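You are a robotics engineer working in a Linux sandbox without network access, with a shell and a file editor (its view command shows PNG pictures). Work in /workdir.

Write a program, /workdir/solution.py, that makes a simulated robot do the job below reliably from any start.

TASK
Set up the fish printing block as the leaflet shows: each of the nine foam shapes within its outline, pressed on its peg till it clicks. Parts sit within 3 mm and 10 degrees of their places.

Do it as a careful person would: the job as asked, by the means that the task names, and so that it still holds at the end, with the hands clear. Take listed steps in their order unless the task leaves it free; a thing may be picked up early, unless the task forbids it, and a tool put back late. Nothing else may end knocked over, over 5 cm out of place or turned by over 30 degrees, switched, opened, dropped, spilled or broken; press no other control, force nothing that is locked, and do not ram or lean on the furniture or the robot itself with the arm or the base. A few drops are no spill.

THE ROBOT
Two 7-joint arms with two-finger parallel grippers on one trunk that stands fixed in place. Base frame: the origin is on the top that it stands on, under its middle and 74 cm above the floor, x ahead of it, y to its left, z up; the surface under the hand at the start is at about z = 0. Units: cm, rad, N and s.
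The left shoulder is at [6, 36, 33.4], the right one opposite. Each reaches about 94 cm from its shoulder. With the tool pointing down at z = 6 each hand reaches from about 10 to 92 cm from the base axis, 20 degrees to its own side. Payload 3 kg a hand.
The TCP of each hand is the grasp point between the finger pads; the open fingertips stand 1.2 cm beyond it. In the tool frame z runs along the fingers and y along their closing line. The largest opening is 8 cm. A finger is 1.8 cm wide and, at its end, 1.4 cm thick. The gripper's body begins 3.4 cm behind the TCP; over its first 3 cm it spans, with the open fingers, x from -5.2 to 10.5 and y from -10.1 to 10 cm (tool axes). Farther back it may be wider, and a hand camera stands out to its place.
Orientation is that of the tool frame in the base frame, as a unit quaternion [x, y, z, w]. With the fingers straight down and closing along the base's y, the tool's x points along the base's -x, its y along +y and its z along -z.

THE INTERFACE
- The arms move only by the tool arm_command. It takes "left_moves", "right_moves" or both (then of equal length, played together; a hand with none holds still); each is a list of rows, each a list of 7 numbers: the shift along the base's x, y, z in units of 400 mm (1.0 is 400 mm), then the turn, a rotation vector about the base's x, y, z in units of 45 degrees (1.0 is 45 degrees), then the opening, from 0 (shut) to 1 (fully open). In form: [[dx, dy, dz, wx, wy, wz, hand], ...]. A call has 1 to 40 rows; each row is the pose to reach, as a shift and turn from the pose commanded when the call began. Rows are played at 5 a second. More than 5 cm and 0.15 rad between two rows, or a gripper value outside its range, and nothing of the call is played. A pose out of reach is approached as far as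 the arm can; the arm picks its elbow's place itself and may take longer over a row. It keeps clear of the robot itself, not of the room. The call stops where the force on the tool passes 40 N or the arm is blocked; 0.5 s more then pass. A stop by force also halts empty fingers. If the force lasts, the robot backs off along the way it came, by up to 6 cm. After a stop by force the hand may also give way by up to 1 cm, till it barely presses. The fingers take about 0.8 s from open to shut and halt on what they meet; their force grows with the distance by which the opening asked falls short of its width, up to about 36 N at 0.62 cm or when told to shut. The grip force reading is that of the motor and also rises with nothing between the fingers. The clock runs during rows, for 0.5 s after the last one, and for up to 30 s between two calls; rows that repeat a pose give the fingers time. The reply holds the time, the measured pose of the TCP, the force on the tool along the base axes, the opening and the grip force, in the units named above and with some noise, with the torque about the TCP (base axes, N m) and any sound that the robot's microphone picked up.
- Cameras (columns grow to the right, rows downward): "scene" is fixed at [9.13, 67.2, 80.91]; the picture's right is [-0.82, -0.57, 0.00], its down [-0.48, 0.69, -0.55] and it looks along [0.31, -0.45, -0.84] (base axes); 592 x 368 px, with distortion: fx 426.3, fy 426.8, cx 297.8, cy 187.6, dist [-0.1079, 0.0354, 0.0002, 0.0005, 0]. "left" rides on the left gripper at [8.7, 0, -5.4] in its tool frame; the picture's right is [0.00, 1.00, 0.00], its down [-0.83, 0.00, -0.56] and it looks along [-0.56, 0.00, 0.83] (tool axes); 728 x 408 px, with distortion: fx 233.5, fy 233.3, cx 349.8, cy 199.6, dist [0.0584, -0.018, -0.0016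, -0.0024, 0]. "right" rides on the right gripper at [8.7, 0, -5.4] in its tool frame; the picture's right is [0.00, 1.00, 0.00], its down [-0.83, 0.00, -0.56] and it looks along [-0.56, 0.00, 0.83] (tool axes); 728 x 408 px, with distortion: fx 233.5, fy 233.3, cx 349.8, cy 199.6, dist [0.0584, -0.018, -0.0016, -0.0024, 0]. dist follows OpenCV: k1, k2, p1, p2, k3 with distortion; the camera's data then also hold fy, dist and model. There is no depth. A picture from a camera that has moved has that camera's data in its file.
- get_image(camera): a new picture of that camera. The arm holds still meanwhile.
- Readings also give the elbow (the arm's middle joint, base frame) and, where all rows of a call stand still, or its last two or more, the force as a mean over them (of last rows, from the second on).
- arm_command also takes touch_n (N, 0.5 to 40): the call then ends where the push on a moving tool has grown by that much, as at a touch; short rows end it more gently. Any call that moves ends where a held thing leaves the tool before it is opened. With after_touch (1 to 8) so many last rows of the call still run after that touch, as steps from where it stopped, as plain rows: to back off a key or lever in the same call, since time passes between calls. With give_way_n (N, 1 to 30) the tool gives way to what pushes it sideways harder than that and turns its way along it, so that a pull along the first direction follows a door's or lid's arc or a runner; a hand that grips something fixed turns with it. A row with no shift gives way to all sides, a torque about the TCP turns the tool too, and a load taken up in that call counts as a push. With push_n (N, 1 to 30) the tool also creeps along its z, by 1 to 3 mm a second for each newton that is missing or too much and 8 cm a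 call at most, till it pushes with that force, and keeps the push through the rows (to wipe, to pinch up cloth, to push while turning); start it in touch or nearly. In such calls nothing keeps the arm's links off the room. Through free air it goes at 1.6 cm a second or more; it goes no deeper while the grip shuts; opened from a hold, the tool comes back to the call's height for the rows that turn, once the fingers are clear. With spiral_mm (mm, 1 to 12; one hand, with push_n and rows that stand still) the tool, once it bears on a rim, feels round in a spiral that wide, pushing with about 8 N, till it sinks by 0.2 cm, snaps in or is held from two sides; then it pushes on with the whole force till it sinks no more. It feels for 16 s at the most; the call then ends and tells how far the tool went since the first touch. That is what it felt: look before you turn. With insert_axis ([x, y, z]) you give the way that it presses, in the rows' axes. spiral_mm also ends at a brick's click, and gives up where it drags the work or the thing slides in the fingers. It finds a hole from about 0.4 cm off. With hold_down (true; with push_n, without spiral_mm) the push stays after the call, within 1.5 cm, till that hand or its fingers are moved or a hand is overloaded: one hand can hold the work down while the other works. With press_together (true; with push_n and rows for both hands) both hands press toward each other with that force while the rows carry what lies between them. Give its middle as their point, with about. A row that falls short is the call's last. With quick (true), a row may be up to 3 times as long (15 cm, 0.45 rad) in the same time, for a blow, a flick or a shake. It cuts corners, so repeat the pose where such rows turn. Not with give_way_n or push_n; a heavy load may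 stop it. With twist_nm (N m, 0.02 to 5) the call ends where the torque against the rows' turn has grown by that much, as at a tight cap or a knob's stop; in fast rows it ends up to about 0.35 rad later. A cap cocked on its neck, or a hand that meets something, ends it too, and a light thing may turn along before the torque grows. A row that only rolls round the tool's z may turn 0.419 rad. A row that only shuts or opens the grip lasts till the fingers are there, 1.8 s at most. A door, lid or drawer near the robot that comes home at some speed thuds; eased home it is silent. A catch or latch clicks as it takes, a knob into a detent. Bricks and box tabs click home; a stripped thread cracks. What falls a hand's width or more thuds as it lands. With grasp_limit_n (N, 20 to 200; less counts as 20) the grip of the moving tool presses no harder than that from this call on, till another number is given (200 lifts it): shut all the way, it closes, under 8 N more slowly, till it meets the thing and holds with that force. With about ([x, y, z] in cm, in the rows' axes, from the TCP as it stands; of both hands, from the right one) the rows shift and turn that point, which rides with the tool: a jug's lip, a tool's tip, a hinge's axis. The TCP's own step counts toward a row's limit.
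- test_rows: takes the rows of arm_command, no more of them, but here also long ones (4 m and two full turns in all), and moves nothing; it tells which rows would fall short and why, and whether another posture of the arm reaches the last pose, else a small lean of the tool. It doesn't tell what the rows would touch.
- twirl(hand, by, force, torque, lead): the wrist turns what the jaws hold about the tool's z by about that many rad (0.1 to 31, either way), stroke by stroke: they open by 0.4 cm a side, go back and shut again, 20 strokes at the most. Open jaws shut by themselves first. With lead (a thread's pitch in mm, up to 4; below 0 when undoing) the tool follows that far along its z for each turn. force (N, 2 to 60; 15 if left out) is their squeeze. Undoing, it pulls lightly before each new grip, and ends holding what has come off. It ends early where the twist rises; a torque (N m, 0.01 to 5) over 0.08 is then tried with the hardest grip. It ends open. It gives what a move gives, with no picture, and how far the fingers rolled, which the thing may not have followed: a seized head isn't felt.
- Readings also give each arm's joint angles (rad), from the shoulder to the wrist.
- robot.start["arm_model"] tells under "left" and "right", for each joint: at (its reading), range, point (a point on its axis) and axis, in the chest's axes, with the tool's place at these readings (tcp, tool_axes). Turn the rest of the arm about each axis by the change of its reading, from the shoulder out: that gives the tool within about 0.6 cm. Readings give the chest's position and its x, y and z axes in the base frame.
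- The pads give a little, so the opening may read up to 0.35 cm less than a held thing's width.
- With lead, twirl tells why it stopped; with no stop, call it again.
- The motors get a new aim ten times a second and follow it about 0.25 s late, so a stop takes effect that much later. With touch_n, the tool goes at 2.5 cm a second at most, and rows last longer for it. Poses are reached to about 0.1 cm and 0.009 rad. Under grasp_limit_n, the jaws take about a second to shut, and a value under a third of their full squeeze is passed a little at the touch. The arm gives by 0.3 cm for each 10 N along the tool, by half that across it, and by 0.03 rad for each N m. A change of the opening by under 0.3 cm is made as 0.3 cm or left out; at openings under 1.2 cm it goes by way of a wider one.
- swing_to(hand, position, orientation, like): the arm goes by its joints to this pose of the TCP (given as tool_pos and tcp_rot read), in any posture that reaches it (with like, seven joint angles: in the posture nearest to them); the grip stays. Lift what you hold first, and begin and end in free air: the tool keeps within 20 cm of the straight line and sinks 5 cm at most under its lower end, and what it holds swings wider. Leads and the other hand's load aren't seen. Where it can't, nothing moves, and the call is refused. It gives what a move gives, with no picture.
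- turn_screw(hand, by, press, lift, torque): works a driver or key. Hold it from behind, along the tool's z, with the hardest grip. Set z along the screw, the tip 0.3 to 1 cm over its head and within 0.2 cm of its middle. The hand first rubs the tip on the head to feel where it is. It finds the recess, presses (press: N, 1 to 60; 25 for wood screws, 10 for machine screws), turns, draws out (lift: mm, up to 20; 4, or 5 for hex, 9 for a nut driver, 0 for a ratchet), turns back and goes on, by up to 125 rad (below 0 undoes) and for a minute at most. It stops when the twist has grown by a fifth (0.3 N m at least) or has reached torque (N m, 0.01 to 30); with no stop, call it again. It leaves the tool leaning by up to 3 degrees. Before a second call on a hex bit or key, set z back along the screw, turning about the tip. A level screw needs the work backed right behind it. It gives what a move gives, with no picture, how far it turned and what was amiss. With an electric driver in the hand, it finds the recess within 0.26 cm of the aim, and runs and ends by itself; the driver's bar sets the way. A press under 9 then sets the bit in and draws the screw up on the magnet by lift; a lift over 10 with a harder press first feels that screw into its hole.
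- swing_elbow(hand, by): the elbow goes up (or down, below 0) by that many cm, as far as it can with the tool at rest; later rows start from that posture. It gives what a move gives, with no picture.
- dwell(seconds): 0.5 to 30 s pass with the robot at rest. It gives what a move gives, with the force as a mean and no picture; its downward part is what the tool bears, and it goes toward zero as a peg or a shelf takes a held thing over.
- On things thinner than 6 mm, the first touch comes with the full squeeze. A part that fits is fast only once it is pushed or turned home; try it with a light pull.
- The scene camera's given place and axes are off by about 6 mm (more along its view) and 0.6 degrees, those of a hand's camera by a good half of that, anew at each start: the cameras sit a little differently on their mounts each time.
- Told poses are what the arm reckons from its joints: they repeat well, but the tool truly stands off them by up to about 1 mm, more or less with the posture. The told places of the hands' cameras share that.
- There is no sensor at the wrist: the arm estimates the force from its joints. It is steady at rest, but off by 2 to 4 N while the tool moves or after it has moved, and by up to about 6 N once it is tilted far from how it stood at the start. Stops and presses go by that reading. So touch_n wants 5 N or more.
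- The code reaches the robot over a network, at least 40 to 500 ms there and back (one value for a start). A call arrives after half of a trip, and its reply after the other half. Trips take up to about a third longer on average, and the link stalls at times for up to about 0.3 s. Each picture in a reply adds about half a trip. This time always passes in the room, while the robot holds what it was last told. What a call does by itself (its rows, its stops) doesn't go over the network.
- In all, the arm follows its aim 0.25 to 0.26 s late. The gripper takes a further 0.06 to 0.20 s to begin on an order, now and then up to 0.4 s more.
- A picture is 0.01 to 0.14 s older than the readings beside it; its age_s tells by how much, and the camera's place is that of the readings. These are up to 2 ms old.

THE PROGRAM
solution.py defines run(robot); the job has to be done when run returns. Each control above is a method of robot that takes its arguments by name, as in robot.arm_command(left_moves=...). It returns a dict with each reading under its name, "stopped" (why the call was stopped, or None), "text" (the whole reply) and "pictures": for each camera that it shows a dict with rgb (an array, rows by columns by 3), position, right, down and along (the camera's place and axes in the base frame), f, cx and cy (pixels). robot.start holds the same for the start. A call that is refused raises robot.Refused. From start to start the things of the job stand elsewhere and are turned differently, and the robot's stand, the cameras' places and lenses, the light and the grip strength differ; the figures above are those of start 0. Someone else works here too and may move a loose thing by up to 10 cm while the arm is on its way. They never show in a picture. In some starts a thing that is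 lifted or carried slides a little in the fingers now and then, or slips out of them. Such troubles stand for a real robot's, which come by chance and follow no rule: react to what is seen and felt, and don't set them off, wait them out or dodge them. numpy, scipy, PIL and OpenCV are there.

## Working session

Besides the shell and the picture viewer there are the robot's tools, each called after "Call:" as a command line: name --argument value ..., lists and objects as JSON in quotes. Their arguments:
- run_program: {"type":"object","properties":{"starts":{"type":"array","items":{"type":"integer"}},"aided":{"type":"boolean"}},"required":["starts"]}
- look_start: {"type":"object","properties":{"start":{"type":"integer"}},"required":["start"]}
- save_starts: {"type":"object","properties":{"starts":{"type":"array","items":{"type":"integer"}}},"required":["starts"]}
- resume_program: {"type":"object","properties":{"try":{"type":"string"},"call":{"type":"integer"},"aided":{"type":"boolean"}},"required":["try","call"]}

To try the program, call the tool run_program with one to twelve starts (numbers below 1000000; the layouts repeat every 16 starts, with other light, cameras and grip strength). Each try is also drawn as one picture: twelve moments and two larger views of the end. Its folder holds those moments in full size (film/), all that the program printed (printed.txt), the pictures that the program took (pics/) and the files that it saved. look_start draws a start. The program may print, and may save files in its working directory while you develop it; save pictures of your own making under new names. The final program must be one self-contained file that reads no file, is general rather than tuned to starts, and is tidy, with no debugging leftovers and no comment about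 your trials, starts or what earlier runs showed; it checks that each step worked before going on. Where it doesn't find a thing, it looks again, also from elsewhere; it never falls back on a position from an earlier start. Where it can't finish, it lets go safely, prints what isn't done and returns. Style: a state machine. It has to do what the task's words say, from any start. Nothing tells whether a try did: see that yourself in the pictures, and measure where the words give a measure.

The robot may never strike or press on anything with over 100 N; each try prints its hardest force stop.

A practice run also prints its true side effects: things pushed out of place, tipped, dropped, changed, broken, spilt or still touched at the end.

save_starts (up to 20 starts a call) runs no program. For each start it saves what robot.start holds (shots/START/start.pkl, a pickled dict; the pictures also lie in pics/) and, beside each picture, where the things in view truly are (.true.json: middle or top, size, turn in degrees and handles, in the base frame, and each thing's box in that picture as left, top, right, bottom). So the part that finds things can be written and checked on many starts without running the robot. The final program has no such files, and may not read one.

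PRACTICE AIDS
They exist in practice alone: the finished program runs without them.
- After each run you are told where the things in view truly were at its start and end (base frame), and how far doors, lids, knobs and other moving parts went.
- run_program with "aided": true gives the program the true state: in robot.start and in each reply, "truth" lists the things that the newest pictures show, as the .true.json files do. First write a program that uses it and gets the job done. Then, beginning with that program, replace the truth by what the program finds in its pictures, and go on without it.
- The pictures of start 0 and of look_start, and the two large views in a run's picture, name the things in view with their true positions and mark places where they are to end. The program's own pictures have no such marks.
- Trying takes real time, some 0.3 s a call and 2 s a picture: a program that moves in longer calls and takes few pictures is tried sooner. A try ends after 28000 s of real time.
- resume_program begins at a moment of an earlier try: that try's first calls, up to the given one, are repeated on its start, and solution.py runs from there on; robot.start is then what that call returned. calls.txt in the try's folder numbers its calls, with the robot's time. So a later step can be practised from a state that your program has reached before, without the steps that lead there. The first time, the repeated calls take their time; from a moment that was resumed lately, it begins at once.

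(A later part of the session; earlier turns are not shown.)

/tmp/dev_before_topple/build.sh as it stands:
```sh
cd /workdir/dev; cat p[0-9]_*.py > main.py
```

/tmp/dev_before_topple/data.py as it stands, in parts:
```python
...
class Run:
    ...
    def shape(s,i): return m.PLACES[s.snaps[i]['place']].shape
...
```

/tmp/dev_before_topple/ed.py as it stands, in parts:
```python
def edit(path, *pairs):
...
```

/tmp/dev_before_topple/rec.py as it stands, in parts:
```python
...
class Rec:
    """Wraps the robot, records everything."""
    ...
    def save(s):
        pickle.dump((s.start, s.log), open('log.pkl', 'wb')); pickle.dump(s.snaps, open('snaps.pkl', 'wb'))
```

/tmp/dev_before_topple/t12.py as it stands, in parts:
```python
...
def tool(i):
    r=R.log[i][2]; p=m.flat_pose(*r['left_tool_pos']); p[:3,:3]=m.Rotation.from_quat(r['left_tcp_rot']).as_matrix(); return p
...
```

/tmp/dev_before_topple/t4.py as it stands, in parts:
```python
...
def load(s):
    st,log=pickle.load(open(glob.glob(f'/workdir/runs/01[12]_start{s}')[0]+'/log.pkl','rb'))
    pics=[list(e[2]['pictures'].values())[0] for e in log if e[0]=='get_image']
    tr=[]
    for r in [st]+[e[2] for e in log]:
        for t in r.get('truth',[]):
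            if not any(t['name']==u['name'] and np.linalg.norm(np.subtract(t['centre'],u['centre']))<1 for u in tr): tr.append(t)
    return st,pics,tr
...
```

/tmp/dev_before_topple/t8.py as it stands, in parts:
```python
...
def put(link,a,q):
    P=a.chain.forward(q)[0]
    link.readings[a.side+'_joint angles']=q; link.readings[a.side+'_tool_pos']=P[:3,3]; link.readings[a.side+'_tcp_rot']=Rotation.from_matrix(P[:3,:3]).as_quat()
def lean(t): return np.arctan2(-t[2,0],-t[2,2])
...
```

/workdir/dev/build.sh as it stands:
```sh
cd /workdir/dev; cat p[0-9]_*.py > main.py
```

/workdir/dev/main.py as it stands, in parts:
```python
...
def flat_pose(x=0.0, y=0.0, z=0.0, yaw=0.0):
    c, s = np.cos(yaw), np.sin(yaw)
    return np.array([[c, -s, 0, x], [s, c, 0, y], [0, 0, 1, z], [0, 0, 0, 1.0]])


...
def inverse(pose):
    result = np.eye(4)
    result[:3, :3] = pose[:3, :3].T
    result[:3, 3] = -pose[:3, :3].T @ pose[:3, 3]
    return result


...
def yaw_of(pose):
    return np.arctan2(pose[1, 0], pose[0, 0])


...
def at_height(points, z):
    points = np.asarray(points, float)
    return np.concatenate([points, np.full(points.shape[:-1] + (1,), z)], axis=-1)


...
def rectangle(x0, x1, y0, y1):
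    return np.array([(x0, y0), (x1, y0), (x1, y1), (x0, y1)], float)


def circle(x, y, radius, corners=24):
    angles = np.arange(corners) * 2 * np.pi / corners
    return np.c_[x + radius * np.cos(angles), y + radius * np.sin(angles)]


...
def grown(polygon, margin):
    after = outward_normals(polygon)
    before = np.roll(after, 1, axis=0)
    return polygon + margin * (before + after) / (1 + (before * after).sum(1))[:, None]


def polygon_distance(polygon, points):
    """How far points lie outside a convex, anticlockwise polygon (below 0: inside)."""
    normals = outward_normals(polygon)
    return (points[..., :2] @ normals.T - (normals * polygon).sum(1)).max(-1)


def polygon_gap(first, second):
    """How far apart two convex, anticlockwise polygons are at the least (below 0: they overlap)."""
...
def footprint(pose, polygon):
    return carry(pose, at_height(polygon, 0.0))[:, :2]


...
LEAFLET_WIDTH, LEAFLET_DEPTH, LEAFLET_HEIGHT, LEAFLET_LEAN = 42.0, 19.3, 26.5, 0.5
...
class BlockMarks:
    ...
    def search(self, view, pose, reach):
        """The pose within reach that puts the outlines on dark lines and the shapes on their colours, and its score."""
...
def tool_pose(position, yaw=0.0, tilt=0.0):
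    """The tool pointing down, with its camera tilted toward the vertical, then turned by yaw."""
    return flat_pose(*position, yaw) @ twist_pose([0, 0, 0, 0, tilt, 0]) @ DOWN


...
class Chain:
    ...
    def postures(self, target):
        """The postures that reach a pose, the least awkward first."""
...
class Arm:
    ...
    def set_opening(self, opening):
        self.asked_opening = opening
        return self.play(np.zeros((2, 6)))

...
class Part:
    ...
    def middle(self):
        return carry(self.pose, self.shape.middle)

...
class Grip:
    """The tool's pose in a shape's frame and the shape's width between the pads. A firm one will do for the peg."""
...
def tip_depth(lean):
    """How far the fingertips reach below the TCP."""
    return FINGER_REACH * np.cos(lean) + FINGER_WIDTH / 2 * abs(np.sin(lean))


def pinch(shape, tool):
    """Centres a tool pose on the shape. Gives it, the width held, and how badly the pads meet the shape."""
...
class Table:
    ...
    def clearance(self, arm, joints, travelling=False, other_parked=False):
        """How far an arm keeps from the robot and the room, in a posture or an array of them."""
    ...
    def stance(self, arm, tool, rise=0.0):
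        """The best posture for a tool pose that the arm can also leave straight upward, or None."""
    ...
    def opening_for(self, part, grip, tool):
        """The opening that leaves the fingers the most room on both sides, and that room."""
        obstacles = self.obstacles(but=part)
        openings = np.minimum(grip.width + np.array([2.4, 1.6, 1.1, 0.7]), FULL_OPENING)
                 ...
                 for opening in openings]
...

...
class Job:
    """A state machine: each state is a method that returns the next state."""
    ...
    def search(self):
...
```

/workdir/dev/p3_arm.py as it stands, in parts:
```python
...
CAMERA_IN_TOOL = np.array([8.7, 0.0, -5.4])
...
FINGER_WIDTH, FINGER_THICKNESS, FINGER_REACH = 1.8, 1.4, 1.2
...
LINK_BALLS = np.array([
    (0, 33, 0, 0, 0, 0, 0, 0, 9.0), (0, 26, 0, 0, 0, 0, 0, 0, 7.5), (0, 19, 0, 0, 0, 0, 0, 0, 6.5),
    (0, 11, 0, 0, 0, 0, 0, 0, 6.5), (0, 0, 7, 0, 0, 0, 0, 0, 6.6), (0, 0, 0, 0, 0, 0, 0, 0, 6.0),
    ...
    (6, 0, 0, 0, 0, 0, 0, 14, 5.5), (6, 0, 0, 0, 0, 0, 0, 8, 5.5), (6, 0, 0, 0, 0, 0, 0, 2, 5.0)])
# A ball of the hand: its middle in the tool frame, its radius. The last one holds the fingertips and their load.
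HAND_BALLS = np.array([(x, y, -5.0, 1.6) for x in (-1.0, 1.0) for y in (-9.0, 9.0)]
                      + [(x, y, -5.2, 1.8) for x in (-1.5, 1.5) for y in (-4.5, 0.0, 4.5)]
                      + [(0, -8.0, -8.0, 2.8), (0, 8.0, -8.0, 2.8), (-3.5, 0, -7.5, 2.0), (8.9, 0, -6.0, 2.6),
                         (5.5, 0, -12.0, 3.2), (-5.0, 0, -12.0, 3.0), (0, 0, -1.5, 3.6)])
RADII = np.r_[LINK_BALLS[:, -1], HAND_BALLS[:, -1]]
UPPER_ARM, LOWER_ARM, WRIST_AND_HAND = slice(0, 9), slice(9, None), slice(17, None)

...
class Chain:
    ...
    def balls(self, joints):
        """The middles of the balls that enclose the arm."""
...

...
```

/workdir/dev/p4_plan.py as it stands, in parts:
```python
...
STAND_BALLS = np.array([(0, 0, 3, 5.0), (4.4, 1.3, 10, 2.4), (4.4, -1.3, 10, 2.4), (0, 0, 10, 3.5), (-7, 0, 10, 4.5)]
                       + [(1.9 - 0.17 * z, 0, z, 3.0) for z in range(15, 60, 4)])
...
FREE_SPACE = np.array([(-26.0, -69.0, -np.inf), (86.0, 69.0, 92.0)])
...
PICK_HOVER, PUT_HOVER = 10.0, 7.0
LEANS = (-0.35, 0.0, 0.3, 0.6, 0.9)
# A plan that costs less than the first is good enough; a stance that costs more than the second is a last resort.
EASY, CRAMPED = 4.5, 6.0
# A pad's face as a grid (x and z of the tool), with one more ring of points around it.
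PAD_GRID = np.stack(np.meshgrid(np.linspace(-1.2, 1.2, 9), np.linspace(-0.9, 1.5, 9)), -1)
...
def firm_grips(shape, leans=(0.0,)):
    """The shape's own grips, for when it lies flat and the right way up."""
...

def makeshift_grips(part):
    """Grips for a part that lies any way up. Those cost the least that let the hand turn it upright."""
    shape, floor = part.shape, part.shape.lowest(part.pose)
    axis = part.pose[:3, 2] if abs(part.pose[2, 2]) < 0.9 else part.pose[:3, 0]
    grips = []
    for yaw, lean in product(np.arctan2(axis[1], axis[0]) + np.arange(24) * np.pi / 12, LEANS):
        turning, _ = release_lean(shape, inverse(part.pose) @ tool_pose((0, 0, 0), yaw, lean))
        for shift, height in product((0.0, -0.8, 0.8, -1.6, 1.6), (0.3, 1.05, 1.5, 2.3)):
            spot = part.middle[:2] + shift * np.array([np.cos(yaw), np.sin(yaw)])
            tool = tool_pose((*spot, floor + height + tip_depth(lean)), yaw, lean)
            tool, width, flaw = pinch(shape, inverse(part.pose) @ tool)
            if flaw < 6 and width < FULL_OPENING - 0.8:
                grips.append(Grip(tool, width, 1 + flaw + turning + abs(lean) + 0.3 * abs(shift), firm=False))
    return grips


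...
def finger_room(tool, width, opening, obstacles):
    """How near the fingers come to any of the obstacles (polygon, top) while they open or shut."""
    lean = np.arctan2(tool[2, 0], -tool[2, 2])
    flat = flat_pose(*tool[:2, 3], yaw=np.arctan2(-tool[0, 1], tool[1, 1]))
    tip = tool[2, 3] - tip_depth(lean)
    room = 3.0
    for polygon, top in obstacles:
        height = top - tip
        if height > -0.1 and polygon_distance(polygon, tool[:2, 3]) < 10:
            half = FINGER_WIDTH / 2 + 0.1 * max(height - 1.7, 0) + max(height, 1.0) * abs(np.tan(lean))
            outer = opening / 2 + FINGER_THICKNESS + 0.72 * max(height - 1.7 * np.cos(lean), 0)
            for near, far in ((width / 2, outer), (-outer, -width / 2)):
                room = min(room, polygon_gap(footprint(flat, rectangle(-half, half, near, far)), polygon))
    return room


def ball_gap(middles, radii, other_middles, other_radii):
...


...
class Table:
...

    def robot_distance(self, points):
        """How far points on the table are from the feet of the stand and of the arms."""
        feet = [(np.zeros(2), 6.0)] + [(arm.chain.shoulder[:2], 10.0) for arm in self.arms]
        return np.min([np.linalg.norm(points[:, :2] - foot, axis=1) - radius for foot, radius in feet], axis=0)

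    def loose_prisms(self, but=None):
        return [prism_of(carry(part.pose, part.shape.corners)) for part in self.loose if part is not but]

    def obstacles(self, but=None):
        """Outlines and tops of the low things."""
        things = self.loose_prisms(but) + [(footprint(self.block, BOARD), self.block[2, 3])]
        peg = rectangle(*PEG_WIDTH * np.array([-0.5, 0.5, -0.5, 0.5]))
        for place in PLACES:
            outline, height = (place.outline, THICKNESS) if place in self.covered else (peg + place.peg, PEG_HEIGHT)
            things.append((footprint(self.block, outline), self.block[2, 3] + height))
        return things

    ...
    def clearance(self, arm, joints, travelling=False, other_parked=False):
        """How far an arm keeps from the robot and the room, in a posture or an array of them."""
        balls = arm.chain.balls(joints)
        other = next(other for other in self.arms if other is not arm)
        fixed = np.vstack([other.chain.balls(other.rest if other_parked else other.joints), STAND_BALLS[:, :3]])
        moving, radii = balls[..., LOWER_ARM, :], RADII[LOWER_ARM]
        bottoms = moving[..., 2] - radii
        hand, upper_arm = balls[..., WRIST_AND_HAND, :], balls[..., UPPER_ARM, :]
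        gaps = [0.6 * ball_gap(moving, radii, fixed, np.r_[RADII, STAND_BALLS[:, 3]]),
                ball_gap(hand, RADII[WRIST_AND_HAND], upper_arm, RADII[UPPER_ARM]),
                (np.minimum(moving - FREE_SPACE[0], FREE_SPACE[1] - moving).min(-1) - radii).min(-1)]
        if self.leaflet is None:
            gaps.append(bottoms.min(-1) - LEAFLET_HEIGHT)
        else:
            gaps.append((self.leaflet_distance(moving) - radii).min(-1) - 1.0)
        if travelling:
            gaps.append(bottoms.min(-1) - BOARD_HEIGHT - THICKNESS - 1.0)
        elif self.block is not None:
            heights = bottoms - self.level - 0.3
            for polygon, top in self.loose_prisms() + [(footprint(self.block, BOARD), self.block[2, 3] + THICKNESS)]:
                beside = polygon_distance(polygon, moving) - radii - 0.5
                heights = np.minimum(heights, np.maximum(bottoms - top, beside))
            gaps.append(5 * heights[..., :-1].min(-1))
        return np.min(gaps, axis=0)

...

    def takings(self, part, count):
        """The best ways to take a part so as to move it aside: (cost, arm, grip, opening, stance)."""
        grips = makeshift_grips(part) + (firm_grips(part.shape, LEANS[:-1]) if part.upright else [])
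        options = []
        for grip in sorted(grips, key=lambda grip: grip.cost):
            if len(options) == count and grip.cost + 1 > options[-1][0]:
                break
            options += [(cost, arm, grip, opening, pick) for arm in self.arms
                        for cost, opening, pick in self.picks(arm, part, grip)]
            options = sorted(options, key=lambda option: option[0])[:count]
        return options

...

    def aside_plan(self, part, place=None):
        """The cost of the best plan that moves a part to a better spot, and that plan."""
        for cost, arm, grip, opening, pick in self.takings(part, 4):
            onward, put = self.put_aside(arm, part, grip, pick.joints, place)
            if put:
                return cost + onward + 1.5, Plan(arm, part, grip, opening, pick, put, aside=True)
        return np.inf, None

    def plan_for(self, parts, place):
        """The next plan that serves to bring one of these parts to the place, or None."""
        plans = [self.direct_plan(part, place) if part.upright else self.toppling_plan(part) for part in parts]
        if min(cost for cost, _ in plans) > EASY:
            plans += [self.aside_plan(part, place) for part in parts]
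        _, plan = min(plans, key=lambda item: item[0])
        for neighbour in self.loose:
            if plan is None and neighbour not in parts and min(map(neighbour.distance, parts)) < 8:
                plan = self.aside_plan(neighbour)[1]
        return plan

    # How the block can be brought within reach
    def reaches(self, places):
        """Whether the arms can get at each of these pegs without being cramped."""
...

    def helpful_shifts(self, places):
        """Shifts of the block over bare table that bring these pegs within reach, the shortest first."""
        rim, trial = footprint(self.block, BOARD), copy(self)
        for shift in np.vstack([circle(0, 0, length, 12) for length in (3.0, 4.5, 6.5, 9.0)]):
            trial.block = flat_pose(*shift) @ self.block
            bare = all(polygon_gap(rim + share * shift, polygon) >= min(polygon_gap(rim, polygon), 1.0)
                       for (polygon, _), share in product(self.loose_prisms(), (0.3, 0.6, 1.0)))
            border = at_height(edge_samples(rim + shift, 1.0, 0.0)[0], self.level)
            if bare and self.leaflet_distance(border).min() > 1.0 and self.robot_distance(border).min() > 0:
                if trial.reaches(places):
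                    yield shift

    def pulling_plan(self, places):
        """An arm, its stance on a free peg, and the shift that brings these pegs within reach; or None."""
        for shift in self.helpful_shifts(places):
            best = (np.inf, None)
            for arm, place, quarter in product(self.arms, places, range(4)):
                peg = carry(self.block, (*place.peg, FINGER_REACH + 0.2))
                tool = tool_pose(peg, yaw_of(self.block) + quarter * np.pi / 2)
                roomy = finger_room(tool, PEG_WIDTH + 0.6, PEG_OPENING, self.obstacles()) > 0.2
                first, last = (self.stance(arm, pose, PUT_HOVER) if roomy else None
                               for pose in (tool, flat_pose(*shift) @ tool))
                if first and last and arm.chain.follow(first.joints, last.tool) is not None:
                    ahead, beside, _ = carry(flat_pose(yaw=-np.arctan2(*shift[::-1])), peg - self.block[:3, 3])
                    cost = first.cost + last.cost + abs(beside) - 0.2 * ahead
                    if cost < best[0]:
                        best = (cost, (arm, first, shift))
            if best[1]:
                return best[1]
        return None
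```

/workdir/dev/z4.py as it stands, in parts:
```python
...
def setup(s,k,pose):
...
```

```bash
cd /workdir && cat runs/033_start19/out.txt
```

```text
l -75 0.75 14.1  gap 2.5 h13-1 tip 2.7 | open 14.1 | high 11.2  
l -75 0.9 12.5  gap 2.7 h13-1 tip 1.3 | open 12.5 | high 11.2  
l -75 1.05 10.9  gap 2.7 h13-1 tip -0.2 | open 10.9 | high 11.2  gap 2.9 h13-3 tip 2.5
l -75 1.2 9.3  gap 2.6 h13-1 tip -1.7 | open 9.3 | high 11.2  gap 4.4 h13-3 tip 2.4
l -45 0.75 14.2  gap 2.7 h13-1 tip 2.9 | open 14.2 | high 11.2  
l -45 0.9 12.7  gap 2.8 h13-1 tip 1.4 | open 12.7 | high 11.2  
l -45 1.05 11.1  gap 2.8 h13-1 tip -0.0 | open 11.1 | high 11.2  gap 2.9 h13-3 tip 2.5
l -45 1.2 9.4  gap 2.7 h13-1 tip -1.6 | open 9.4 | high 11.2  gap 4.4 h13-3 tip 2.4
l -20 0.75 14.1  gap 2.5 h13-1 tip 2.6 | open 14.1 | high 11.2  
l -20 0.9 12.5  gap 2.7 h13-1 tip 1.3 | open 12.5 | high 11.2  
l -20 1.05 10.9  gap 2.7 h13-1 tip -0.2 | open 10.9 | high 11.2  gap 2.9 h13-3 tip 2.5
l -20 1.2 9.2  gap 2.5 h13-1 tip -1.8 | open 9.2 | high 11.2  gap 4.4 h13-3 tip 2.4
l 0 0.75 13.9  gap 2.4 h13-1 tip 2.5 | open 13.9 | high 11.2  
l 0 0.9 12.3  gap 2.5 h13-2 tip 1.1 | open 12.3 | high 11.2  
l 0 1.05 10.8  gap 2.5 h13-1 tip -0.4 | open 10.8 | high 11.2  gap 2.8 h13-3 tip 2.4
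l 0 1.2 9.2  gap 2.4 h13-1 tip -1.9 | open 9.2 | high 11.1  gap 4.3 h13-3 tip 2.3
l 30 0.75 13.5  gap 2.0 h13-1 tip 2.1 | open 13.5 | high 10.8  
l 30 0.9 11.9  gap 2.1 h13-2 tip 0.7 | open 11.9 | high 10.8  
l 30 1.05 10.3  gap 2.1 h13-2 tip -0.8 | open 10.3 | high 10.8  gap 2.4 h13-3 tip 2.0
l 30 1.2 8.8  gap 2.1 h13-1 tip -2.3 | open 8.8 | high 10.8  gap 4.0 h13-3 tip 2.0
r -75 0.75 14.1  gap 2.5 h13-1 tip 2.7 | open 14.1 | high 11.2  
r -75 0.9 12.5  gap 2.7 h13-1 tip 1.3 | open 12.5 | high 11.2  gap 1.2 h13-3 tip 2.3
r -75 1.05 10.9  gap 2.7 h13-1 tip -0.2 | open 10.9 | high 11.2  gap 2.8 h13-3 tip 2.4
r -75 1.2 9.3  gap 2.6 h13-1 tip -1.7 | open 9.3 | high 11.2  gap 4.4 h13-3 tip 2.4
r -45 0.75 14.1  gap 2.5 h13-1 tip 2.7 | open 14.1 | high 11.1  gap -0.5 h13-3 tip 2.0
r -45 0.9 12.5  gap 2.7 h13-1 tip 1.3 | open 12.5 | high 11.2  gap 1.2 h13-3 tip 2.3
r -45 1.05 10.9  gap 2.7 h13-1 tip -0.2 | open 10.9 | high 11.2  gap 2.8 h13-3 tip 2.4
r -45 1.2 9.4  gap 2.7 h13-1 tip -1.6 | open 9.4 | high 11.1  gap 4.3 h13-3 tip 2.3
r -45 -0.35 13.8  gap 3.7 h15-2 tip 2.0 | open 13.8 | high 10.9  gap 1.1 h15-3 tip 1.4
r -45 -0.5 12.8  gap 4.1 h12-1 tip 1.2 | open 12.8 | high 10.9  gap 3.0 h15-3 tip 1.6
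r -20 0.75 14.0  gap 2.5 h13-1 tip 2.6 | open 14.0 | high 11.1  gap -0.5 h13-3 tip 2.0
r -20 0.9 12.4  gap 2.6 h13-1 tip 1.2 | open 12.4 | high 11.1  gap 1.1 h13-3 tip 2.2
r -20 1.05 10.8  gap 2.6 h13-1 tip -0.3 | open 10.8 | high 11.1  gap 2.7 h13-3 tip 2.3
r -20 1.2 9.2  gap 2.5 h13-1 tip -1.8 | open 9.2 | high 11.1  gap 4.3 h13-3 tip 2.3
r -20 -0.35 13.7  gap 3.6 h15-2 tip 1.8 | open 13.7 | high 11.0 the arm would  gap 1.2 h15-3 tip 1.4
r -20 -0.5 12.8  gap 4.0 h12-1 tip 1.1 | open 12.8 | high 11.0  gap 3.1 h15-3 tip 1.7
r 0 -0.35 13.5  gap 3.4 h15-2 tip 1.7 | open 13.5 | high 10.8 the arm would  gap 1.0 h15-3 tip 1.2
r 0 -0.5 12.6  gap 3.8 h12-1 tip 0.9 | open 12.6 | high 10.9  gap 3.0 h15-3 tip 1.6
```

```bash
cd /workdir/dev && cp -r p3_arm.py p4_plan.py p5_job.py old/ 2>/dev/null; cat > e.py <<'E'
from ed import edit
edit('p3_arm.py',
 ('''    (0, 33, 0, 0, 0, 0, 0, 0, 9.0), (0, 26, 0, 0, 0, 0, 0, 0, 7.5), (0, 19, 0, 0, 0, 0, 0, 0, 6.5),''',
  '''    (0, 33, 0, 0, 0, 0, 0, 0, 8.5), (0, 22, 0, 0, 0, 0, 0, 0, 8.7), (0, 16, 0, 0, 0, 0, 0, 0, 6.5),'''))
edit('p4_plan.py',
 ('LEANS = (-0.35, 0.0, 0.3, 0.6, 0.9)','LEANS = (-0.35, 0.0, 0.3, 0.6, 0.9, 1.0)\nSHIFTS = (0.0, -0.8, 0.8, -1.6, 1.6, 2.1, 2.7)'),
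 ('product((0.0, -0.8, 0.8, -1.6, 1.6), (0.3, 1.05, 1.5, 2.3))','product(SHIFTS, (0.3, 1.05, 1.5, 2.3))'),
 ('firm_grips(part.shape, LEANS[:-1])','firm_grips(part.shape, LEANS[:4])'))
E
python e.py; sh build.sh; cat exlib.py | head -5; cat > z6.py <<'E'
from z4 import *
B=pickle.load(open('bad1.pkl','rb'))+pickle.load(open('bad2.pkl','rb'))+[(17,1,flat_pose(16.6,36.4,0,np.radians(171)),0,1.2)]
if len(sys.argv)>1: B=B[int(sys.argv[1])::2]
for s,k,pose,lg,rg in B:
    link,T,part,pl=setup(s,k,pose); t0=time.time(); p=T.plan_for([part],pl)
    d='NONE' if p is None else 'neighbour' if p.part is not part else '%s grip %.1f stance %.1f lean %.2f at %s put lean %.2f'%(p.arm.side,p.grip.cost,p.pick.cost,-lean(p.pick.tool),p.pick.tool[:3,3].round(1),-lean(p.put.tool))
    print(s,k,pl.shape.name,pose[:2,3].round(1),'%.0f'%np.degrees(yaw_of(pose)),'leaf %.1f robot %.1f'%(lg,rg),d,'%.0fs'%(time.time()-t0),flush=True)
E
export OMP_NUM_THREADS=1 OPENBLAS_NUM_THREADS=1; (python z6.py 0 > a.txt & python z6.py 1 > b.txt; wait); cat a.txt b.txt
```

```text
from main import *
from rec import Rec
np.set_printoptions(suppress=True,linewidth=170,precision=3)
def sw(a,T):
    q=a.chain.postures(T)[0]; r=a.swing(T,q)
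17 1 tail [15.1 31.8] 151 leaf 29.4 robot 0.7 NONE 8s
26 5 small fin [ 6.5 -2.8] -42 leaf 40.0 robot 0.8 NONE 7s
24 0 head [ 55.3 -22.2] 3 leaf 0.6 robot 41.5 NONE 7s
26 5 small fin [ 6.2 -4.1] -50 leaf 40.3 robot 1.0 NONE 7s
23 8 bubble [ 66.9 -15.6] 49 leaf 1.8 robot 55.6 right grip 5.3 stance 0.8 lean 1.00 at [ 67.4 -17.1   1.7] put lean 1.00 7s
26 5 small fin [8.  0.2] -31 leaf 38.7 robot 1.7 NONE 7s
17 1 tail [15.9 32.7] 157 leaf 28.6 robot 1.2 NONE 7s
20 7 bubble [ 15.2 -32. ] -99 leaf 35.7 robot 1.5 right grip 5.3 stance 4.9 lean 1.00 at [ 16.7 -31.5   1.7] put lean 1.00 8s
29 0 head [ 51.8 -21.3] 87 leaf 1.0 robot 39.4 NONE 9s
26 5 small fin [ 6.1 -4.8] -52 leaf 40.4 robot 1.3 NONE 7s
22 3 red stripe [50.  -1.1] 88 leaf 0.6 robot 42.2 neighbour 9s
23 3 red stripe [ 9.4 -4.9] 34 leaf 38.8 robot 2.6 NONE 6s
20 7 bubble [ 15.6 -34.4] -74 leaf 35.2 robot 1.3 right grip 5.3 stance 7.7 lean 1.00 at [ 17.1 -34.    1.7] put lean 1.00 8s
26 6 large fin [ 13.4 -29.4] 106 leaf 33.6 robot 1.0 NONE 6s
26 5 small fin [8.5 0.2] -46 leaf 38.1 robot 2.1 NONE 7s
20 7 bubble [ 14.8 -41. ] -102 leaf 35.9 robot 1.6 right grip 5.3 stance 3.1 lean 1.00 at [ 16.2 -41.8   1.7] put lean 1.00 7s
17 1 tail [16.1 33.5] -179 leaf 28.5 robot 0.8 left grip 4.6 stance 7.4 lean 1.00 at [16.8 32.2  1.7] put lean 1.00 7s
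17 1 tail [16.6 36.4] 171 leaf 0.0 robot 1.2 left grip 4.6 stance 6.4 lean 1.00 at [17.4 37.7  1.7] put lean 1.00 7s
```

```bash
cd /workdir/dev && cat > z7.py <<'E'
from z4 import *
B=pickle.load(open('bad1.pkl','rb'))+pickle.load(open('bad2.pkl','rb'))
B=[B[i] for i in (0,1,2,3,4,5,6,9,10,11,12,16)][int(sys.argv[1])::2]
for s,k,pose,lg,rg in B:
    link,T,part,pl=setup(s,k,pose); shape=part.shape; res=[]; near=[]
    for yaw,ln,shift in product(np.arange(36)*np.pi/18,(-0.35,0.6,0.8,1.0),np.arange(0,4.1,0.5)):
        spot=part.middle[:2]+np.sign(ln)*shift*np.array([np.cos(yaw),np.sin(yaw)])
        tool,width,flaw=pinch(shape,inverse(pose)@tool_pose((*spot,0.3+tip_depth(ln)),yaw,ln))
        if not np.isfinite(flaw) or width>7.2: continue
        g=Grip(tool,width,0,False); t=pose@tool; op,room=T.opening_for(part,g,t)
        for a in T.arms:
            q=a.chain.postures(t)
            if not len(q): continue
            c=T.clearance(a,q,other_parked=True).max(); near.append((round(c,1),round(flaw,1),round(room,1),a.side,round(np.degrees(yaw)),ln,shift))
            if c>0.3 and T.stance(a,t,PICK_HOVER): res.append((round(flaw,1),round(room,1),a.side,round(np.degrees(yaw)),ln,shift,round(width,1)))
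    f=lambda L:[tuple(x if isinstance(x,str) else float(x) for x in r) for r in L]
    print(s,shape.name,pose[:2,3].round(1),'%.0f'%np.degrees(yaw_of(pose)),len(res),f(sorted(res)[:2]),'\n     near',f(sorted([n for n in near if n[1]<8],reverse=True)[:2]),flush=True)
E
export OMP_NUM_THREADS=1 OPENBLAS_NUM_THREADS=1; (python z7.py 0 > a.txt & python z7.py 1 > b.txt; wait); cat a.txt b.txt
```

```text
17 tail [15.1 31.8] 151 40 [(7.9, 1.2, 'left', 330.0, 1.0, 2.0, 3.6), (7.9, 1.2, 'right', 330.0, 1.0, 2.0, 3.6)] 
     near [(0.7, 7.9, 1.2, 'left', 330.0, 1.0, 2.0), (0.4, 7.9, 1.2, 'right', 330.0, 1.0, 2.0)]
26 small fin [ 6.5 -2.8] -42 0 [] 
     near [(-0.3, 5.7, 1.2, 'right', 130.0, -0.35, 2.0), (-0.3, 5.7, 1.2, 'left', 130.0, -0.35, 2.0)]
24 head [ 55.3 -22.2] 3 58 [(5.4, 1.2, 'left', 150.0, 0.6, 1.5, 3.7), (8.9, 1.2, 'left', 180.0, 0.6, 1.0, 3.2)] 
     near [(0.3, 5.4, 1.2, 'right', 150.0, 0.6, 1.5), (0.3, 5.4, 1.2, 'left', 150.0, 0.6, 1.5)]
26 small fin [ 6.2 -4.1] -50 0 [] 
     near [(0.1, 2.5, 1.2, 'right', 140.0, -0.35, 2.0), (0.1, 2.5, 1.2, 'left', 140.0, -0.35, 2.0)]
26 small fin [8.  0.2] -31 0 [] 
     near [(-0.1, 4.1, 1.2, 'right', 70.0, 1.0, 2.0), (-0.1, 4.1, 1.2, 'left', 70.0, 1.0, 2.0)]
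17 tail [15.9 32.7] 157 66 [(7.4, 1.2, 'right', 160.0, -0.35, 2.5, 3.2), (7.9, 1.2, 'left', 340.0, 1.0, 1.5, 4.0)] 
     near [(0.9, 7.4, 1.2, 'left', 160.0, -0.35, 2.5), (0.7, 7.9, 1.2, 'left', 340.0, 1.0, 1.5)]
26 small fin [ 6.1 -4.8] -52 3 [(1.4, 1.2, 'left', 130.0, -0.35, 2.0, 2.4), (1.4, 1.2, 'right', 130.0, -0.35, 2.0, 2.4)] 
     near [(0.5, 2.9, 1.2, 'right', 140.0, -0.35, 2.0), (0.5, 2.9, 1.2, 'left', 140.0, -0.35, 2.0)]
22 red stripe [50.  -1.1] 88 16 [(1.1, -0.3, 'left', 180.0, 0.6, 0.5, 2.5), (1.1, -0.0, 'left', 180.0, 0.6, 0.0, 2.5)] 
     near [(1.0, 2.6, -0.4, 'right', 170.0, 0.6, 0.5), (1.0, 2.6, -0.4, 'left', 170.0, 0.6, 0.5)]
23 red stripe [ 9.4 -4.9] 34 13 [(6.1, -1.6, 'left', 100.0, -0.35, 3.0, 2.8), (7.0, -1.7, 'left', 280.0, 0.6, 3.0, 2.8)] 
     near [(1.0, 7.3, -1.6, 'right', 280.0, 0.6, 3.5), (1.0, 7.3, -1.6, 'left', 280.0, 0.6, 3.5)]
26 large fin [ 13.4 -29.4] 106 8 [(6.6, 1.2, 'right', 10.0, 1.0, 2.0, 4.7), (20.7, 1.0, 'right', 40.0, 1.0, 1.5, 5.9)] 
     near [(0.5, 6.6, 1.2, 'right', 10.0, 1.0, 2.0), (0.3, 6.6, 1.2, 'left', 10.0, 1.0, 2.0)]
26 small fin [8.5 0.2] -46 0 [] 
     near [(0.4, 2.7, 1.2, 'right', 60.0, 1.0, 2.0), (0.4, 2.7, 1.2, 'left', 60.0, 1.0, 2.0)]
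29 head [ 51.8 -21.3] 87 27 [(10.9, 1.2, 'right', 270.0, 0.8, 1.5, 2.9), (12.3, 1.2, 'right', 260.0, 1.0, 1.5, 2.7)] 
     near [(-0.3, 6.1, 1.2, 'right', 280.0, 0.8, 1.0), (-0.4, 5.4, 1.2, 'right', 250.0, 0.8, 1.0)]
```

```bash
cd /workdir/dev && cp old/p3_arm.py p3_arm.py && cat > e.py <<'E'
from ed import edit
edit('p3_arm.py',
 ('''# A ball of the hand: its middle in the tool frame, its radius. The last one holds the fingertips and their load.
''','''# A ball of the hand: its middle in the tool frame, its radius. The last one holds the fingertips and their load.
# The three spots before it are those that the robot itself keeps away from the arms' feet.
'''),
 ('''(5.5, 0, -12.0, 3.2), (-5.0, 0, -12.0, 3.0), (0, 0, -1.5, 3.6)])''',
  '''(5.5, 0, -12.0, 3.2), (-5.0, 0, -12.0, 3.0),
                         (0, 0, 0, 0), (*CAMERA_IN_TOOL, 0), (-4.6, 0, -5.3, 0), (0, 0, -1.5, 3.6)])'''),
 ('''UPPER_ARM, LOWER_ARM, WRIST_AND_HAND = slice(0, 9), slice(9, None), slice(17, None)''',
  '''UPPER_ARM, LOWER_ARM, WRIST_AND_HAND, GUARDED = slice(0, 9), slice(9, None), slice(17, None), slice(-4, -1)
FINGERTIPS_RADIUS = 2.0
GUARD_HEIGHT, GUARD_RADIUS = 10.0, 11.25
FOOT = np.array([(-15.5, -9.6), (1, -9.6), (5.5, -5.3), (7.4, -1.8), (7.4, 1.8), (5.5, 5.3), (1, 9.6), (-15.5, 9.6)])'''))
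edit('p4_plan.py',
 ('''# A pad's face as a grid''','''# How badly the pads may meet a part: as a rule, and when nothing else serves.
FAIR_FLAW, WORST_FLAW = 6.0, 13.0
# A pad's face as a grid'''),
 ('def makeshift_grips(part):','def makeshift_grips(part, most_flaw):'),
 ('if flaw < 6 and','if flaw < most_flaw and'),
 (('''    lean = np.arctan2(tool[2, 0], -tool[2, 2])
    flat = flat_pose(*tool[:2, 3], yaw''','''    return room
'''),'''    lean = abs(np.arctan2(tool[2, 0], -tool[2, 2]))
    flat = flat_pose(*tool[:2, 3], yaw=np.arctan2(-tool[0, 1], tool[1, 1]) + np.pi * (tool[2, 0] > 0))
    tip = tool[2, 3] - tip_depth(lean)
    room = 3.0
    for polygon, top in obstacles:
        height = top - tip
        if height > -0.1 and polygon_distance(polygon, tool[:2, 3]) < 10:
            half = FINGER_WIDTH / 2 + 0.1 * max(height - 1.7, 0)
            ahead = half * np.cos(lean) + FINGER_REACH * np.sin(lean)
            behind = half + max(height, 1.0) * np.tan(lean)
            outer = opening / 2 + FINGER_THICKNESS + 0.72 * max(height - 1.7 * np.cos(lean), 0)
            for near, far in ((width / 2, outer), (-outer, -width / 2)):
                room = min(room, polygon_gap(footprint(flat, rectangle(-behind, ahead, near, far)), polygon))
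'''),
 (('''    def robot_distance(self, points):''','''    def loose_prisms('''),
 '''    def foot_prisms(self):
        """The lowest bits of the tall things: the leaflet, the stand and the arms."""
        leaflet = grown(rectangle(0, LEAFLET_DEPTH, -LEAFLET_WIDTH / 2, LEAFLET_WIDTH / 2), 0.4)
        polygons = [footprint(self.leaflet, leaflet), circle(0, 0, STAND_BALLS[0, 3])]
        return [(polygon, self.level + 2.2) for polygon in polygons + [FOOT + a.chain.shoulder[:2] for a in self.arms]]

'''),
 ('''        """Outlines and tops of the low things."""
        things = self.loose_prisms(but) + [''','''        """Outlines and tops of what may be in the fingers' way."""
        things = self.foot_prisms() + self.loose_prisms(but) + ['''),
 ('''        moving, radii = balls[..., LOWER_ARM, :], RADII[LOWER_ARM]
''','''        moving, radii = balls[..., LOWER_ARM, :], RADII[LOWER_ARM]
        radii = radii if travelling else np.r_[radii[:-1], FINGERTIPS_RADIUS]
        feet = at_height([arm.chain.shoulder[:2], other.chain.shoulder[:2]], GUARD_HEIGHT)
'''),
 ('''                ball_gap(hand, RADII[WRIST_AND_HAND], upper_arm, RADII[UPPER_ARM]),
''','''                ball_gap(hand, radii[-hand.shape[-2]:], upper_arm, RADII[UPPER_ARM]),
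                ball_gap(balls[..., GUARDED, :], RADII[GUARDED], feet, GUARD_RADIUS),
'''),
 ('''            gaps.append(5 * heights[..., :-1].min(-1))''','''            gaps.append(5 * heights[..., :GUARDED.start].min(-1))'''),
 ('''    def takings(self, part, count):''','''    def takings(self, part, count, most_flaw):'''),
 ('makeshift_grips(part) + (','makeshift_grips(part, most_flaw) + ('),
 ('def aside_plan(self, part, place=None):','def aside_plan(self, part, place=None, most_flaw=FAIR_FLAW):'),
 ('self.takings(part, 4)','self.takings(part, 4, most_flaw)'),
 ('''                plan = self.aside_plan(neighbour)[1]
        return plan
''','''                plan = self.aside_plan(neighbour)[1]
        return plan or min((self.aside_plan(part, place, WORST_FLAW) for part in parts), key=lambda item: item[0])[1]
'''),
 (('''            bare = all(polygon_gap(rim + share''','''    def pulling_plan('''),
 '''            bare = all(polygon_gap(rim + share * shift, polygon) >= min(polygon_gap(rim, polygon), 1.0)
                       for (polygon, _), share in product(self.foot_prisms() + self.loose_prisms(), (0.3, 0.6, 1.0)))
            if bare and trial.reaches(places):
                yield shift

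'''))
E
cat ed.py; python e.py; sh build.sh; grep -n "def finger_room" -A22 p4_plan.py; grep -n "def foot_prisms" -B3 -A12 p4_plan.py; grep -n "def helpful_shifts" -A14 p4_plan.py
```

```text
def edit(path, *pairs):
    s=open(path).read()
    for a,b in pairs:
        if isinstance(a,tuple):
            i=s.index(a[0]); j=s.index(a[1],i) if a[1] else len(s); s=s[:i]+b+s[j:]
        else:
            assert s.count(a)==1,(a,s.count(a)); s=s.replace(a,b)
    open(path,'w').write(s)
148:def finger_room(tool, width, opening, obstacles):
149-    """How near the fingers come to any of the obstacles (polygon, top) while they open or shut."""
150-    lean = abs(np.arctan2(tool[2, 0], -tool[2, 2]))
151-    flat = flat_pose(*tool[:2, 3], yaw=np.arctan2(-tool[0, 1], tool[1, 1]) + np.pi * (tool[2, 0] > 0))
152-    tip = tool[2, 3] - tip_depth(lean)
153-    room = 3.0
154-    for polygon, top in obstacles:
155-        height = top - tip
156-        if height > -0.1 and polygon_distance(polygon, tool[:2, 3]) < 10:
157-            half = FINGER_WIDTH / 2 + 0.1 * max(height - 1.7, 0)
158-            ahead = half * np.cos(lean) + FINGER_REACH * np.sin(lean)
159-            behind = half + max(height, 1.0) * np.tan(lean)
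160-            outer = opening / 2 + FINGER_THICKNESS + 0.72 * max(height - 1.7 * np.cos(lean), 0)
161-            for near, far in ((width / 2, outer), (-outer, -width / 2)):
162-                room = min(room, polygon_gap(footprint(flat, rectangle(-behind, ahead, near, far)), polygon))
163-    return room
164-
165-
166-def ball_gap(middles, radii, other_middles, other_radii):
167-    squares = ((middles ** 2).sum(-1)[..., None] + (other_middles ** 2).sum(-1)[..., None, :]
168-               - 2 * middles @ other_middles.swapaxes(-1, -2))
169-    return (np.sqrt(np.maximum(squares, 0)) - radii[:, None] - other_radii).min((-1, -2))
170-
201-        front = (LEAFLET_LEAN * z - x) / np.hypot(1, LEAFLET_LEAN)
202-        return np.max([front, x - LEAFLET_DEPTH, np.abs(y) - LEAFLET_WIDTH / 2, z - LEAFLET_HEIGHT], axis=0)
203-
204:    def foot_prisms(self):
205-        """The lowest bits of the tall things: the leaflet, the stand and the arms."""
206-        leaflet = grown(rectangle(0, LEAFLET_DEPTH, -LEAFLET_WIDTH / 2, LEAFLET_WIDTH / 2), 0.4)
207-        polygons = [footprint(self.leaflet, leaflet), circle(0, 0, STAND_BALLS[0, 3])]
208-        return [(polygon, self.level + 2.2) for polygon in polygons + [FOOT + a.chain.shoulder[:2] for a in self.arms]]
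209-
210-    def loose_prisms(self, but=None):
211-        return [prism_of(carry(part.pose, part.shape.corners)) for part in self.loose if part is not but]
212-
213-    def obstacles(self, but=None):
214-        """Outlines and tops of what may be in the fingers' way."""
215-        things = self.foot_prisms() + self.loose_prisms(but) + [(footprint(self.block, BOARD), self.block[2, 3])]
216-        peg = rectangle(*PEG_WIDTH * np.array([-0.5, 0.5, -0.5, 0.5]))
476:    def helpful_shifts(self, places):
477-        """Shifts of the block over bare table that bring these pegs within reach, the shortest first."""
478-        rim, trial = footprint(self.block, BOARD), copy(self)
479-        for shift in np.vstack([circle(0, 0, length, 12) for length in (3.0, 4.5, 6.5, 9.0)]):
480-            trial.block = flat_pose(*shift) @ self.block
481-            bare = all(polygon_gap(rim + share * shift, polygon) >= min(polygon_gap(rim, polygon), 1.0)
482-                       for (polygon, _), share in product(self.foot_prisms() + self.loose_prisms(), (0.3, 0.6, 1.0)))
483-            if bare and trial.reaches(places):
484-                yield shift
485-
486-    def pulling_plan(self, places):
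487-        """An arm, its stance on a free peg, and the shift that brings these pegs within reach; or None."""
488-        for shift in self.helpful_shifts(places):
489-            best = (np.inf, None)
490-            for arm, place, quarter in product(self.arms, places, range(4)):
```

```bash
cd /workdir/dev && cat > e.py <<'E'
from ed import edit
edit('p4_plan.py',
 (('''        moving, radii = balls[..., LOWER_ARM, :], RADII[LOWER_ARM]''','''        if self.leaflet is None:'''),
 '''        sizes = RADII if travelling else np.r_[RADII[:-1], FINGERTIPS_RADIUS]
        moving, radii = balls[..., LOWER_ARM, :], sizes[LOWER_ARM]
        bottoms = moving[..., 2] - radii
        hand, upper_arm = balls[..., WRIST_AND_HAND, :], balls[..., UPPER_ARM, :]
        feet = at_height([arm.chain.shoulder[:2], other.chain.shoulder[:2]], GUARD_HEIGHT)
        gaps = [0.6 * ball_gap(moving, radii, fixed, np.r_[RADII, STAND_BALLS[:, 3]]),
                ball_gap(hand, sizes[WRIST_AND_HAND], upper_arm, sizes[UPPER_ARM]),
                ball_gap(balls[..., GUARDED, :], sizes[GUARDED], feet, GUARD_RADIUS),
                (np.minimum(moving - FREE_SPACE[0], FREE_SPACE[1] - moving).min(-1) - radii).min(-1)]
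'''),
 ('''        polygons = [footprint(self.leaflet, leaflet), circle(0, 0, STAND_BALLS[0, 3])]
        return [(polygon, self.level + 2.2) for polygon in polygons + [FOOT + a.chain.shoulder[:2] for a in self.arms]]
''','''        feet = [circle(0, 0, STAND_BALLS[0, 3])] + [FOOT + arm.chain.shoulder[:2] for arm in self.arms]
        return [(polygon, self.level + 2.2) for polygon in [footprint(self.leaflet, leaflet)] + feet]
'''))
E
python e.py; sh build.sh; export OMP_NUM_THREADS=1 OPENBLAS_NUM_THREADS=1; (python z6.py 0 > a.txt & python z6.py 1 > b.txt; wait); cat a.txt b.txt
```

```text
17 1 tail [15.1 31.8] 151 leaf 29.4 robot 0.7 left grip 12.1 stance 0.6 lean 1.00 at [17.2 30.6  1.7] put lean 1.00 15s
26 5 small fin [ 6.5 -2.8] -42 leaf 40.0 robot 0.8 NONE 13s
24 0 head [ 55.3 -22.2] 3 leaf 0.6 robot 41.5 left grip 3.7 stance 0.8 lean -0.35 at [ 55.3 -22.2   2.5] put lean -0.35 6s
26 5 small fin [ 6.2 -4.1] -50 leaf 40.3 robot 1.0 NONE 14s
23 8 bubble [ 66.9 -15.6] 49 leaf 1.8 robot 55.6 right grip 5.3 stance 0.8 lean 1.00 at [ 67.4 -17.1   1.7] put lean 1.00 7s
26 5 small fin [8.  0.2] -31 leaf 38.7 robot 1.7 NONE 13s
17 1 tail [15.9 32.7] 157 leaf 28.6 robot 1.2 left grip 11.6 stance 0.8 lean 1.00 at [17.6 32.   1.7] put lean 1.00 14s
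20 7 bubble [ 15.2 -32. ] -99 leaf 35.7 robot 1.5 right grip 5.3 stance 7.4 lean 1.00 at [ 16.7 -31.5   1.7] put lean 1.00 7s
29 0 head [ 51.8 -21.3] 87 leaf 1.0 robot 39.4 right grip 8.7 stance 1.7 lean 0.90 at [ 51.2 -22.    1.8] put lean 0.90 7s
26 5 small fin [ 6.1 -4.8] -52 leaf 40.4 robot 1.3 NONE 13s
22 3 red stripe [50.  -1.1] 88 leaf 0.6 robot 42.2 left grip 2.1 stance 0.8 lean 0.00 at [50.  -1.1  2.2] put lean 0.00 4s
23 3 red stripe [ 9.4 -4.9] 34 leaf 38.8 robot 2.6 NONE 17s
20 7 bubble [ 15.6 -34.4] -74 leaf 35.2 robot 1.3 NONE 13s
26 6 large fin [ 13.4 -29.4] 106 leaf 33.6 robot 1.0 NONE 12s
26 5 small fin [8.5 0.2] -46 leaf 38.1 robot 2.1 right grip 6.6 stance 6.2 lean 1.00 at [9.4 2.2 1.7] put lean 1.00 7s
20 7 bubble [ 14.8 -41. ] -102 leaf 35.9 robot 1.6 right grip 5.3 stance 5.7 lean 1.00 at [ 16.2 -41.8   1.7] put lean 1.00 7s
17 1 tail [16.1 33.5] -179 leaf 28.5 robot 0.8 left grip 11.6 stance 0.8 lean 1.00 at [18.  33.5  1.7] put lean 1.00 14s
17 1 tail [16.6 36.4] 171 leaf 0.0 robot 1.2 left grip 4.6 stance 7.5 lean 1.00 at [17.4 37.7  1.7] put lean 1.00 6s
```

Call:
save_starts --starts '[209]'

```text
shots/209: start.pkl, pics/000_scene.true.json, pics/000_right.true.json, pics/000_left.true.json
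```

```bash
cd /workdir && sed -n 66,76p runs/031_start209/calls.txt; cat > dev/exp4.py <<'E'
import sys, io, contextlib, re, pickle; sys.path.insert(0, '/workdir/dev')
import main
from rec import Rec
def run(robot):
    robot=Rec(robot,False); st=pickle.load(open('/workdir/shots/209/start.pkl','rb')); now=robot.start
    robot.start=st; out=io.StringIO()
    try:
        with contextlib.redirect_stdout(out):
            J=robot.job=main.Job(robot); J.link.readings.update({k:v for k,v in now.items() if k!='pictures'})
            J.table.covered.append(J.to_do.pop(0)); J.arm=J.arms[1]
            for a in J.arms: a.set_opening(8.0)
            J.run()
    finally:
        robot.save(); open('notes.txt','w').write(out.getvalue())
        print('\n'.join(re.sub(r'\s+',' ',l)[:110] for l in out.getvalue().split('\n') if re.search('Setback|REFUSED|The |All nine|Not done',l))[:1500])
E
cp dev/exp4.py solution.py
```

```text
66 112.9 s arm_command
67 113.2 s get_image
68 116.1 s swing_to
69 118.7 s swing_to
70 119.1 s get_image
71 121.9 s swing_to
72 124.1 s swing_to
73 124.4 s get_image
74 130.8 s arm_command
75 132.0 s arm_command
76 132.3 s get_image
```

Call:
resume_program --try "031_start209" --call 70 --aided true

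```text
start 209: the program ran to its end; ended at 886 s after 295 calls; force stops 1, the hardest at 40 N; side effects: none; picture: runs/035_start209/film.png
truly, at the start (base frame, cm): printing block middle [23.3, 0.0, 1.7], turned 94.0 degrees; fish head middle [40.9, -19.7, 0.9], turned 115.0 degrees; yellow stripe middle [46.1, 11.0, 0.9], turned 59.0 degrees; red stripe middle [37.4, -29.1, 0.9], turned -86.0 degrees; green stripe middle [37.9, 25.8, 0.9], turned -79.0 degrees; fish tail middle [18.1, 28.6, 0.9], turned 177.0 degrees; large fin middle [26.6, -36.9, 0.9], turned -93.0 degrees; small fin middle [16.5, 19.9, 0.9], turned -18.0 degrees; bubble middle [38.5, -1.8, 0.9], turned -135.0 degrees; bubble middle [36.4, -13.7, 0.9], turned -11.0 degrees; printing block leaflet middle [63.6, 0.1, 13.3], turned -84.0 degrees
truly, at the end (base frame, cm): printing block middle [23.3, 0.0, 1.7], turned 94.0 degrees; fish head middle [23.7, -6.7, 3.5], turned 93.0 degrees; yellow stripe middle [46.1, 11.0, 0.9], turned 59.0 degrees; red stripe middle [37.4, -29.1, 0.9], turned -86.0 degrees; green stripe middle [37.9, 25.8, 0.9], turned -79.0 degrees; fish tail middle [15.4, 36.5, 0.9], turned -174.0 degrees; large fin middle [26.6, -36.9, 0.9], turned -93.0 degrees; small fin middle [16.5, 19.9, 0.9], turned -18.0 degrees; bubble middle [38.5, -1.8, 0.9], turned -135.0 degrees; bubble middle [36.4, -13.7, 0.9], turned -11.0 degrees
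 198.7 s Setback in grasp: the fingers shut to 0.0 cm, not 3.5
 235.1 s Setback in grasp: the fingers shut to 0.0 cm, not 3.1
 270.4 s Setback in grasp: stopped in row 4 (left hand): the force on the tool changed by as much as was asked
 305.6 s Setback in grasp: stopped in row 4 (left hand): the force on the tool changed by as much as was asked
 341.7 s Setback in grasp: the fingers shut to 0.0 cm, not 3.1
 380.2 s Setback in grasp: the fingers shut to 0.0 cm, not 3.1
 415.5 s Setback in grasp: stopped in row 4 (left hand): the force on the tool changed by as much as was asked
 451.1 s Setback in grasp: stopped in row 4 (left hand): the force on the tool changed by as much as was asked
 487.9 s Setback in grasp: stopped in row 4 (left hand): the force on the tool changed by as much as was asked
 524.2 s Setback in grasp: stopped in row 4 (left hand): the force on the tool changed by as much as was asked
 558.4 s Setback in grasp: stopped in row 4 (left hand): the force on the tool changed by as much as was asked
 591.5 s Setback in grasp: stopped in row 4 (left hand): the force on the tool changed by as much as was asked
 627.4 s Setback in grasp: stopped in row 4 (left hand): the force on the tool changed by as much as was asked
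 660.7 s Setback in grasp: stopped in row 4 (left hand): the force on the tool changed by as much as was asked
 697.7 s Setback in grasp: the fingers shut to 0.0 cm, not 3.1
 737.2 s Setback in grasp: the fingers shut to 0.0 cm, not 3.1
 770.5 s Set
```

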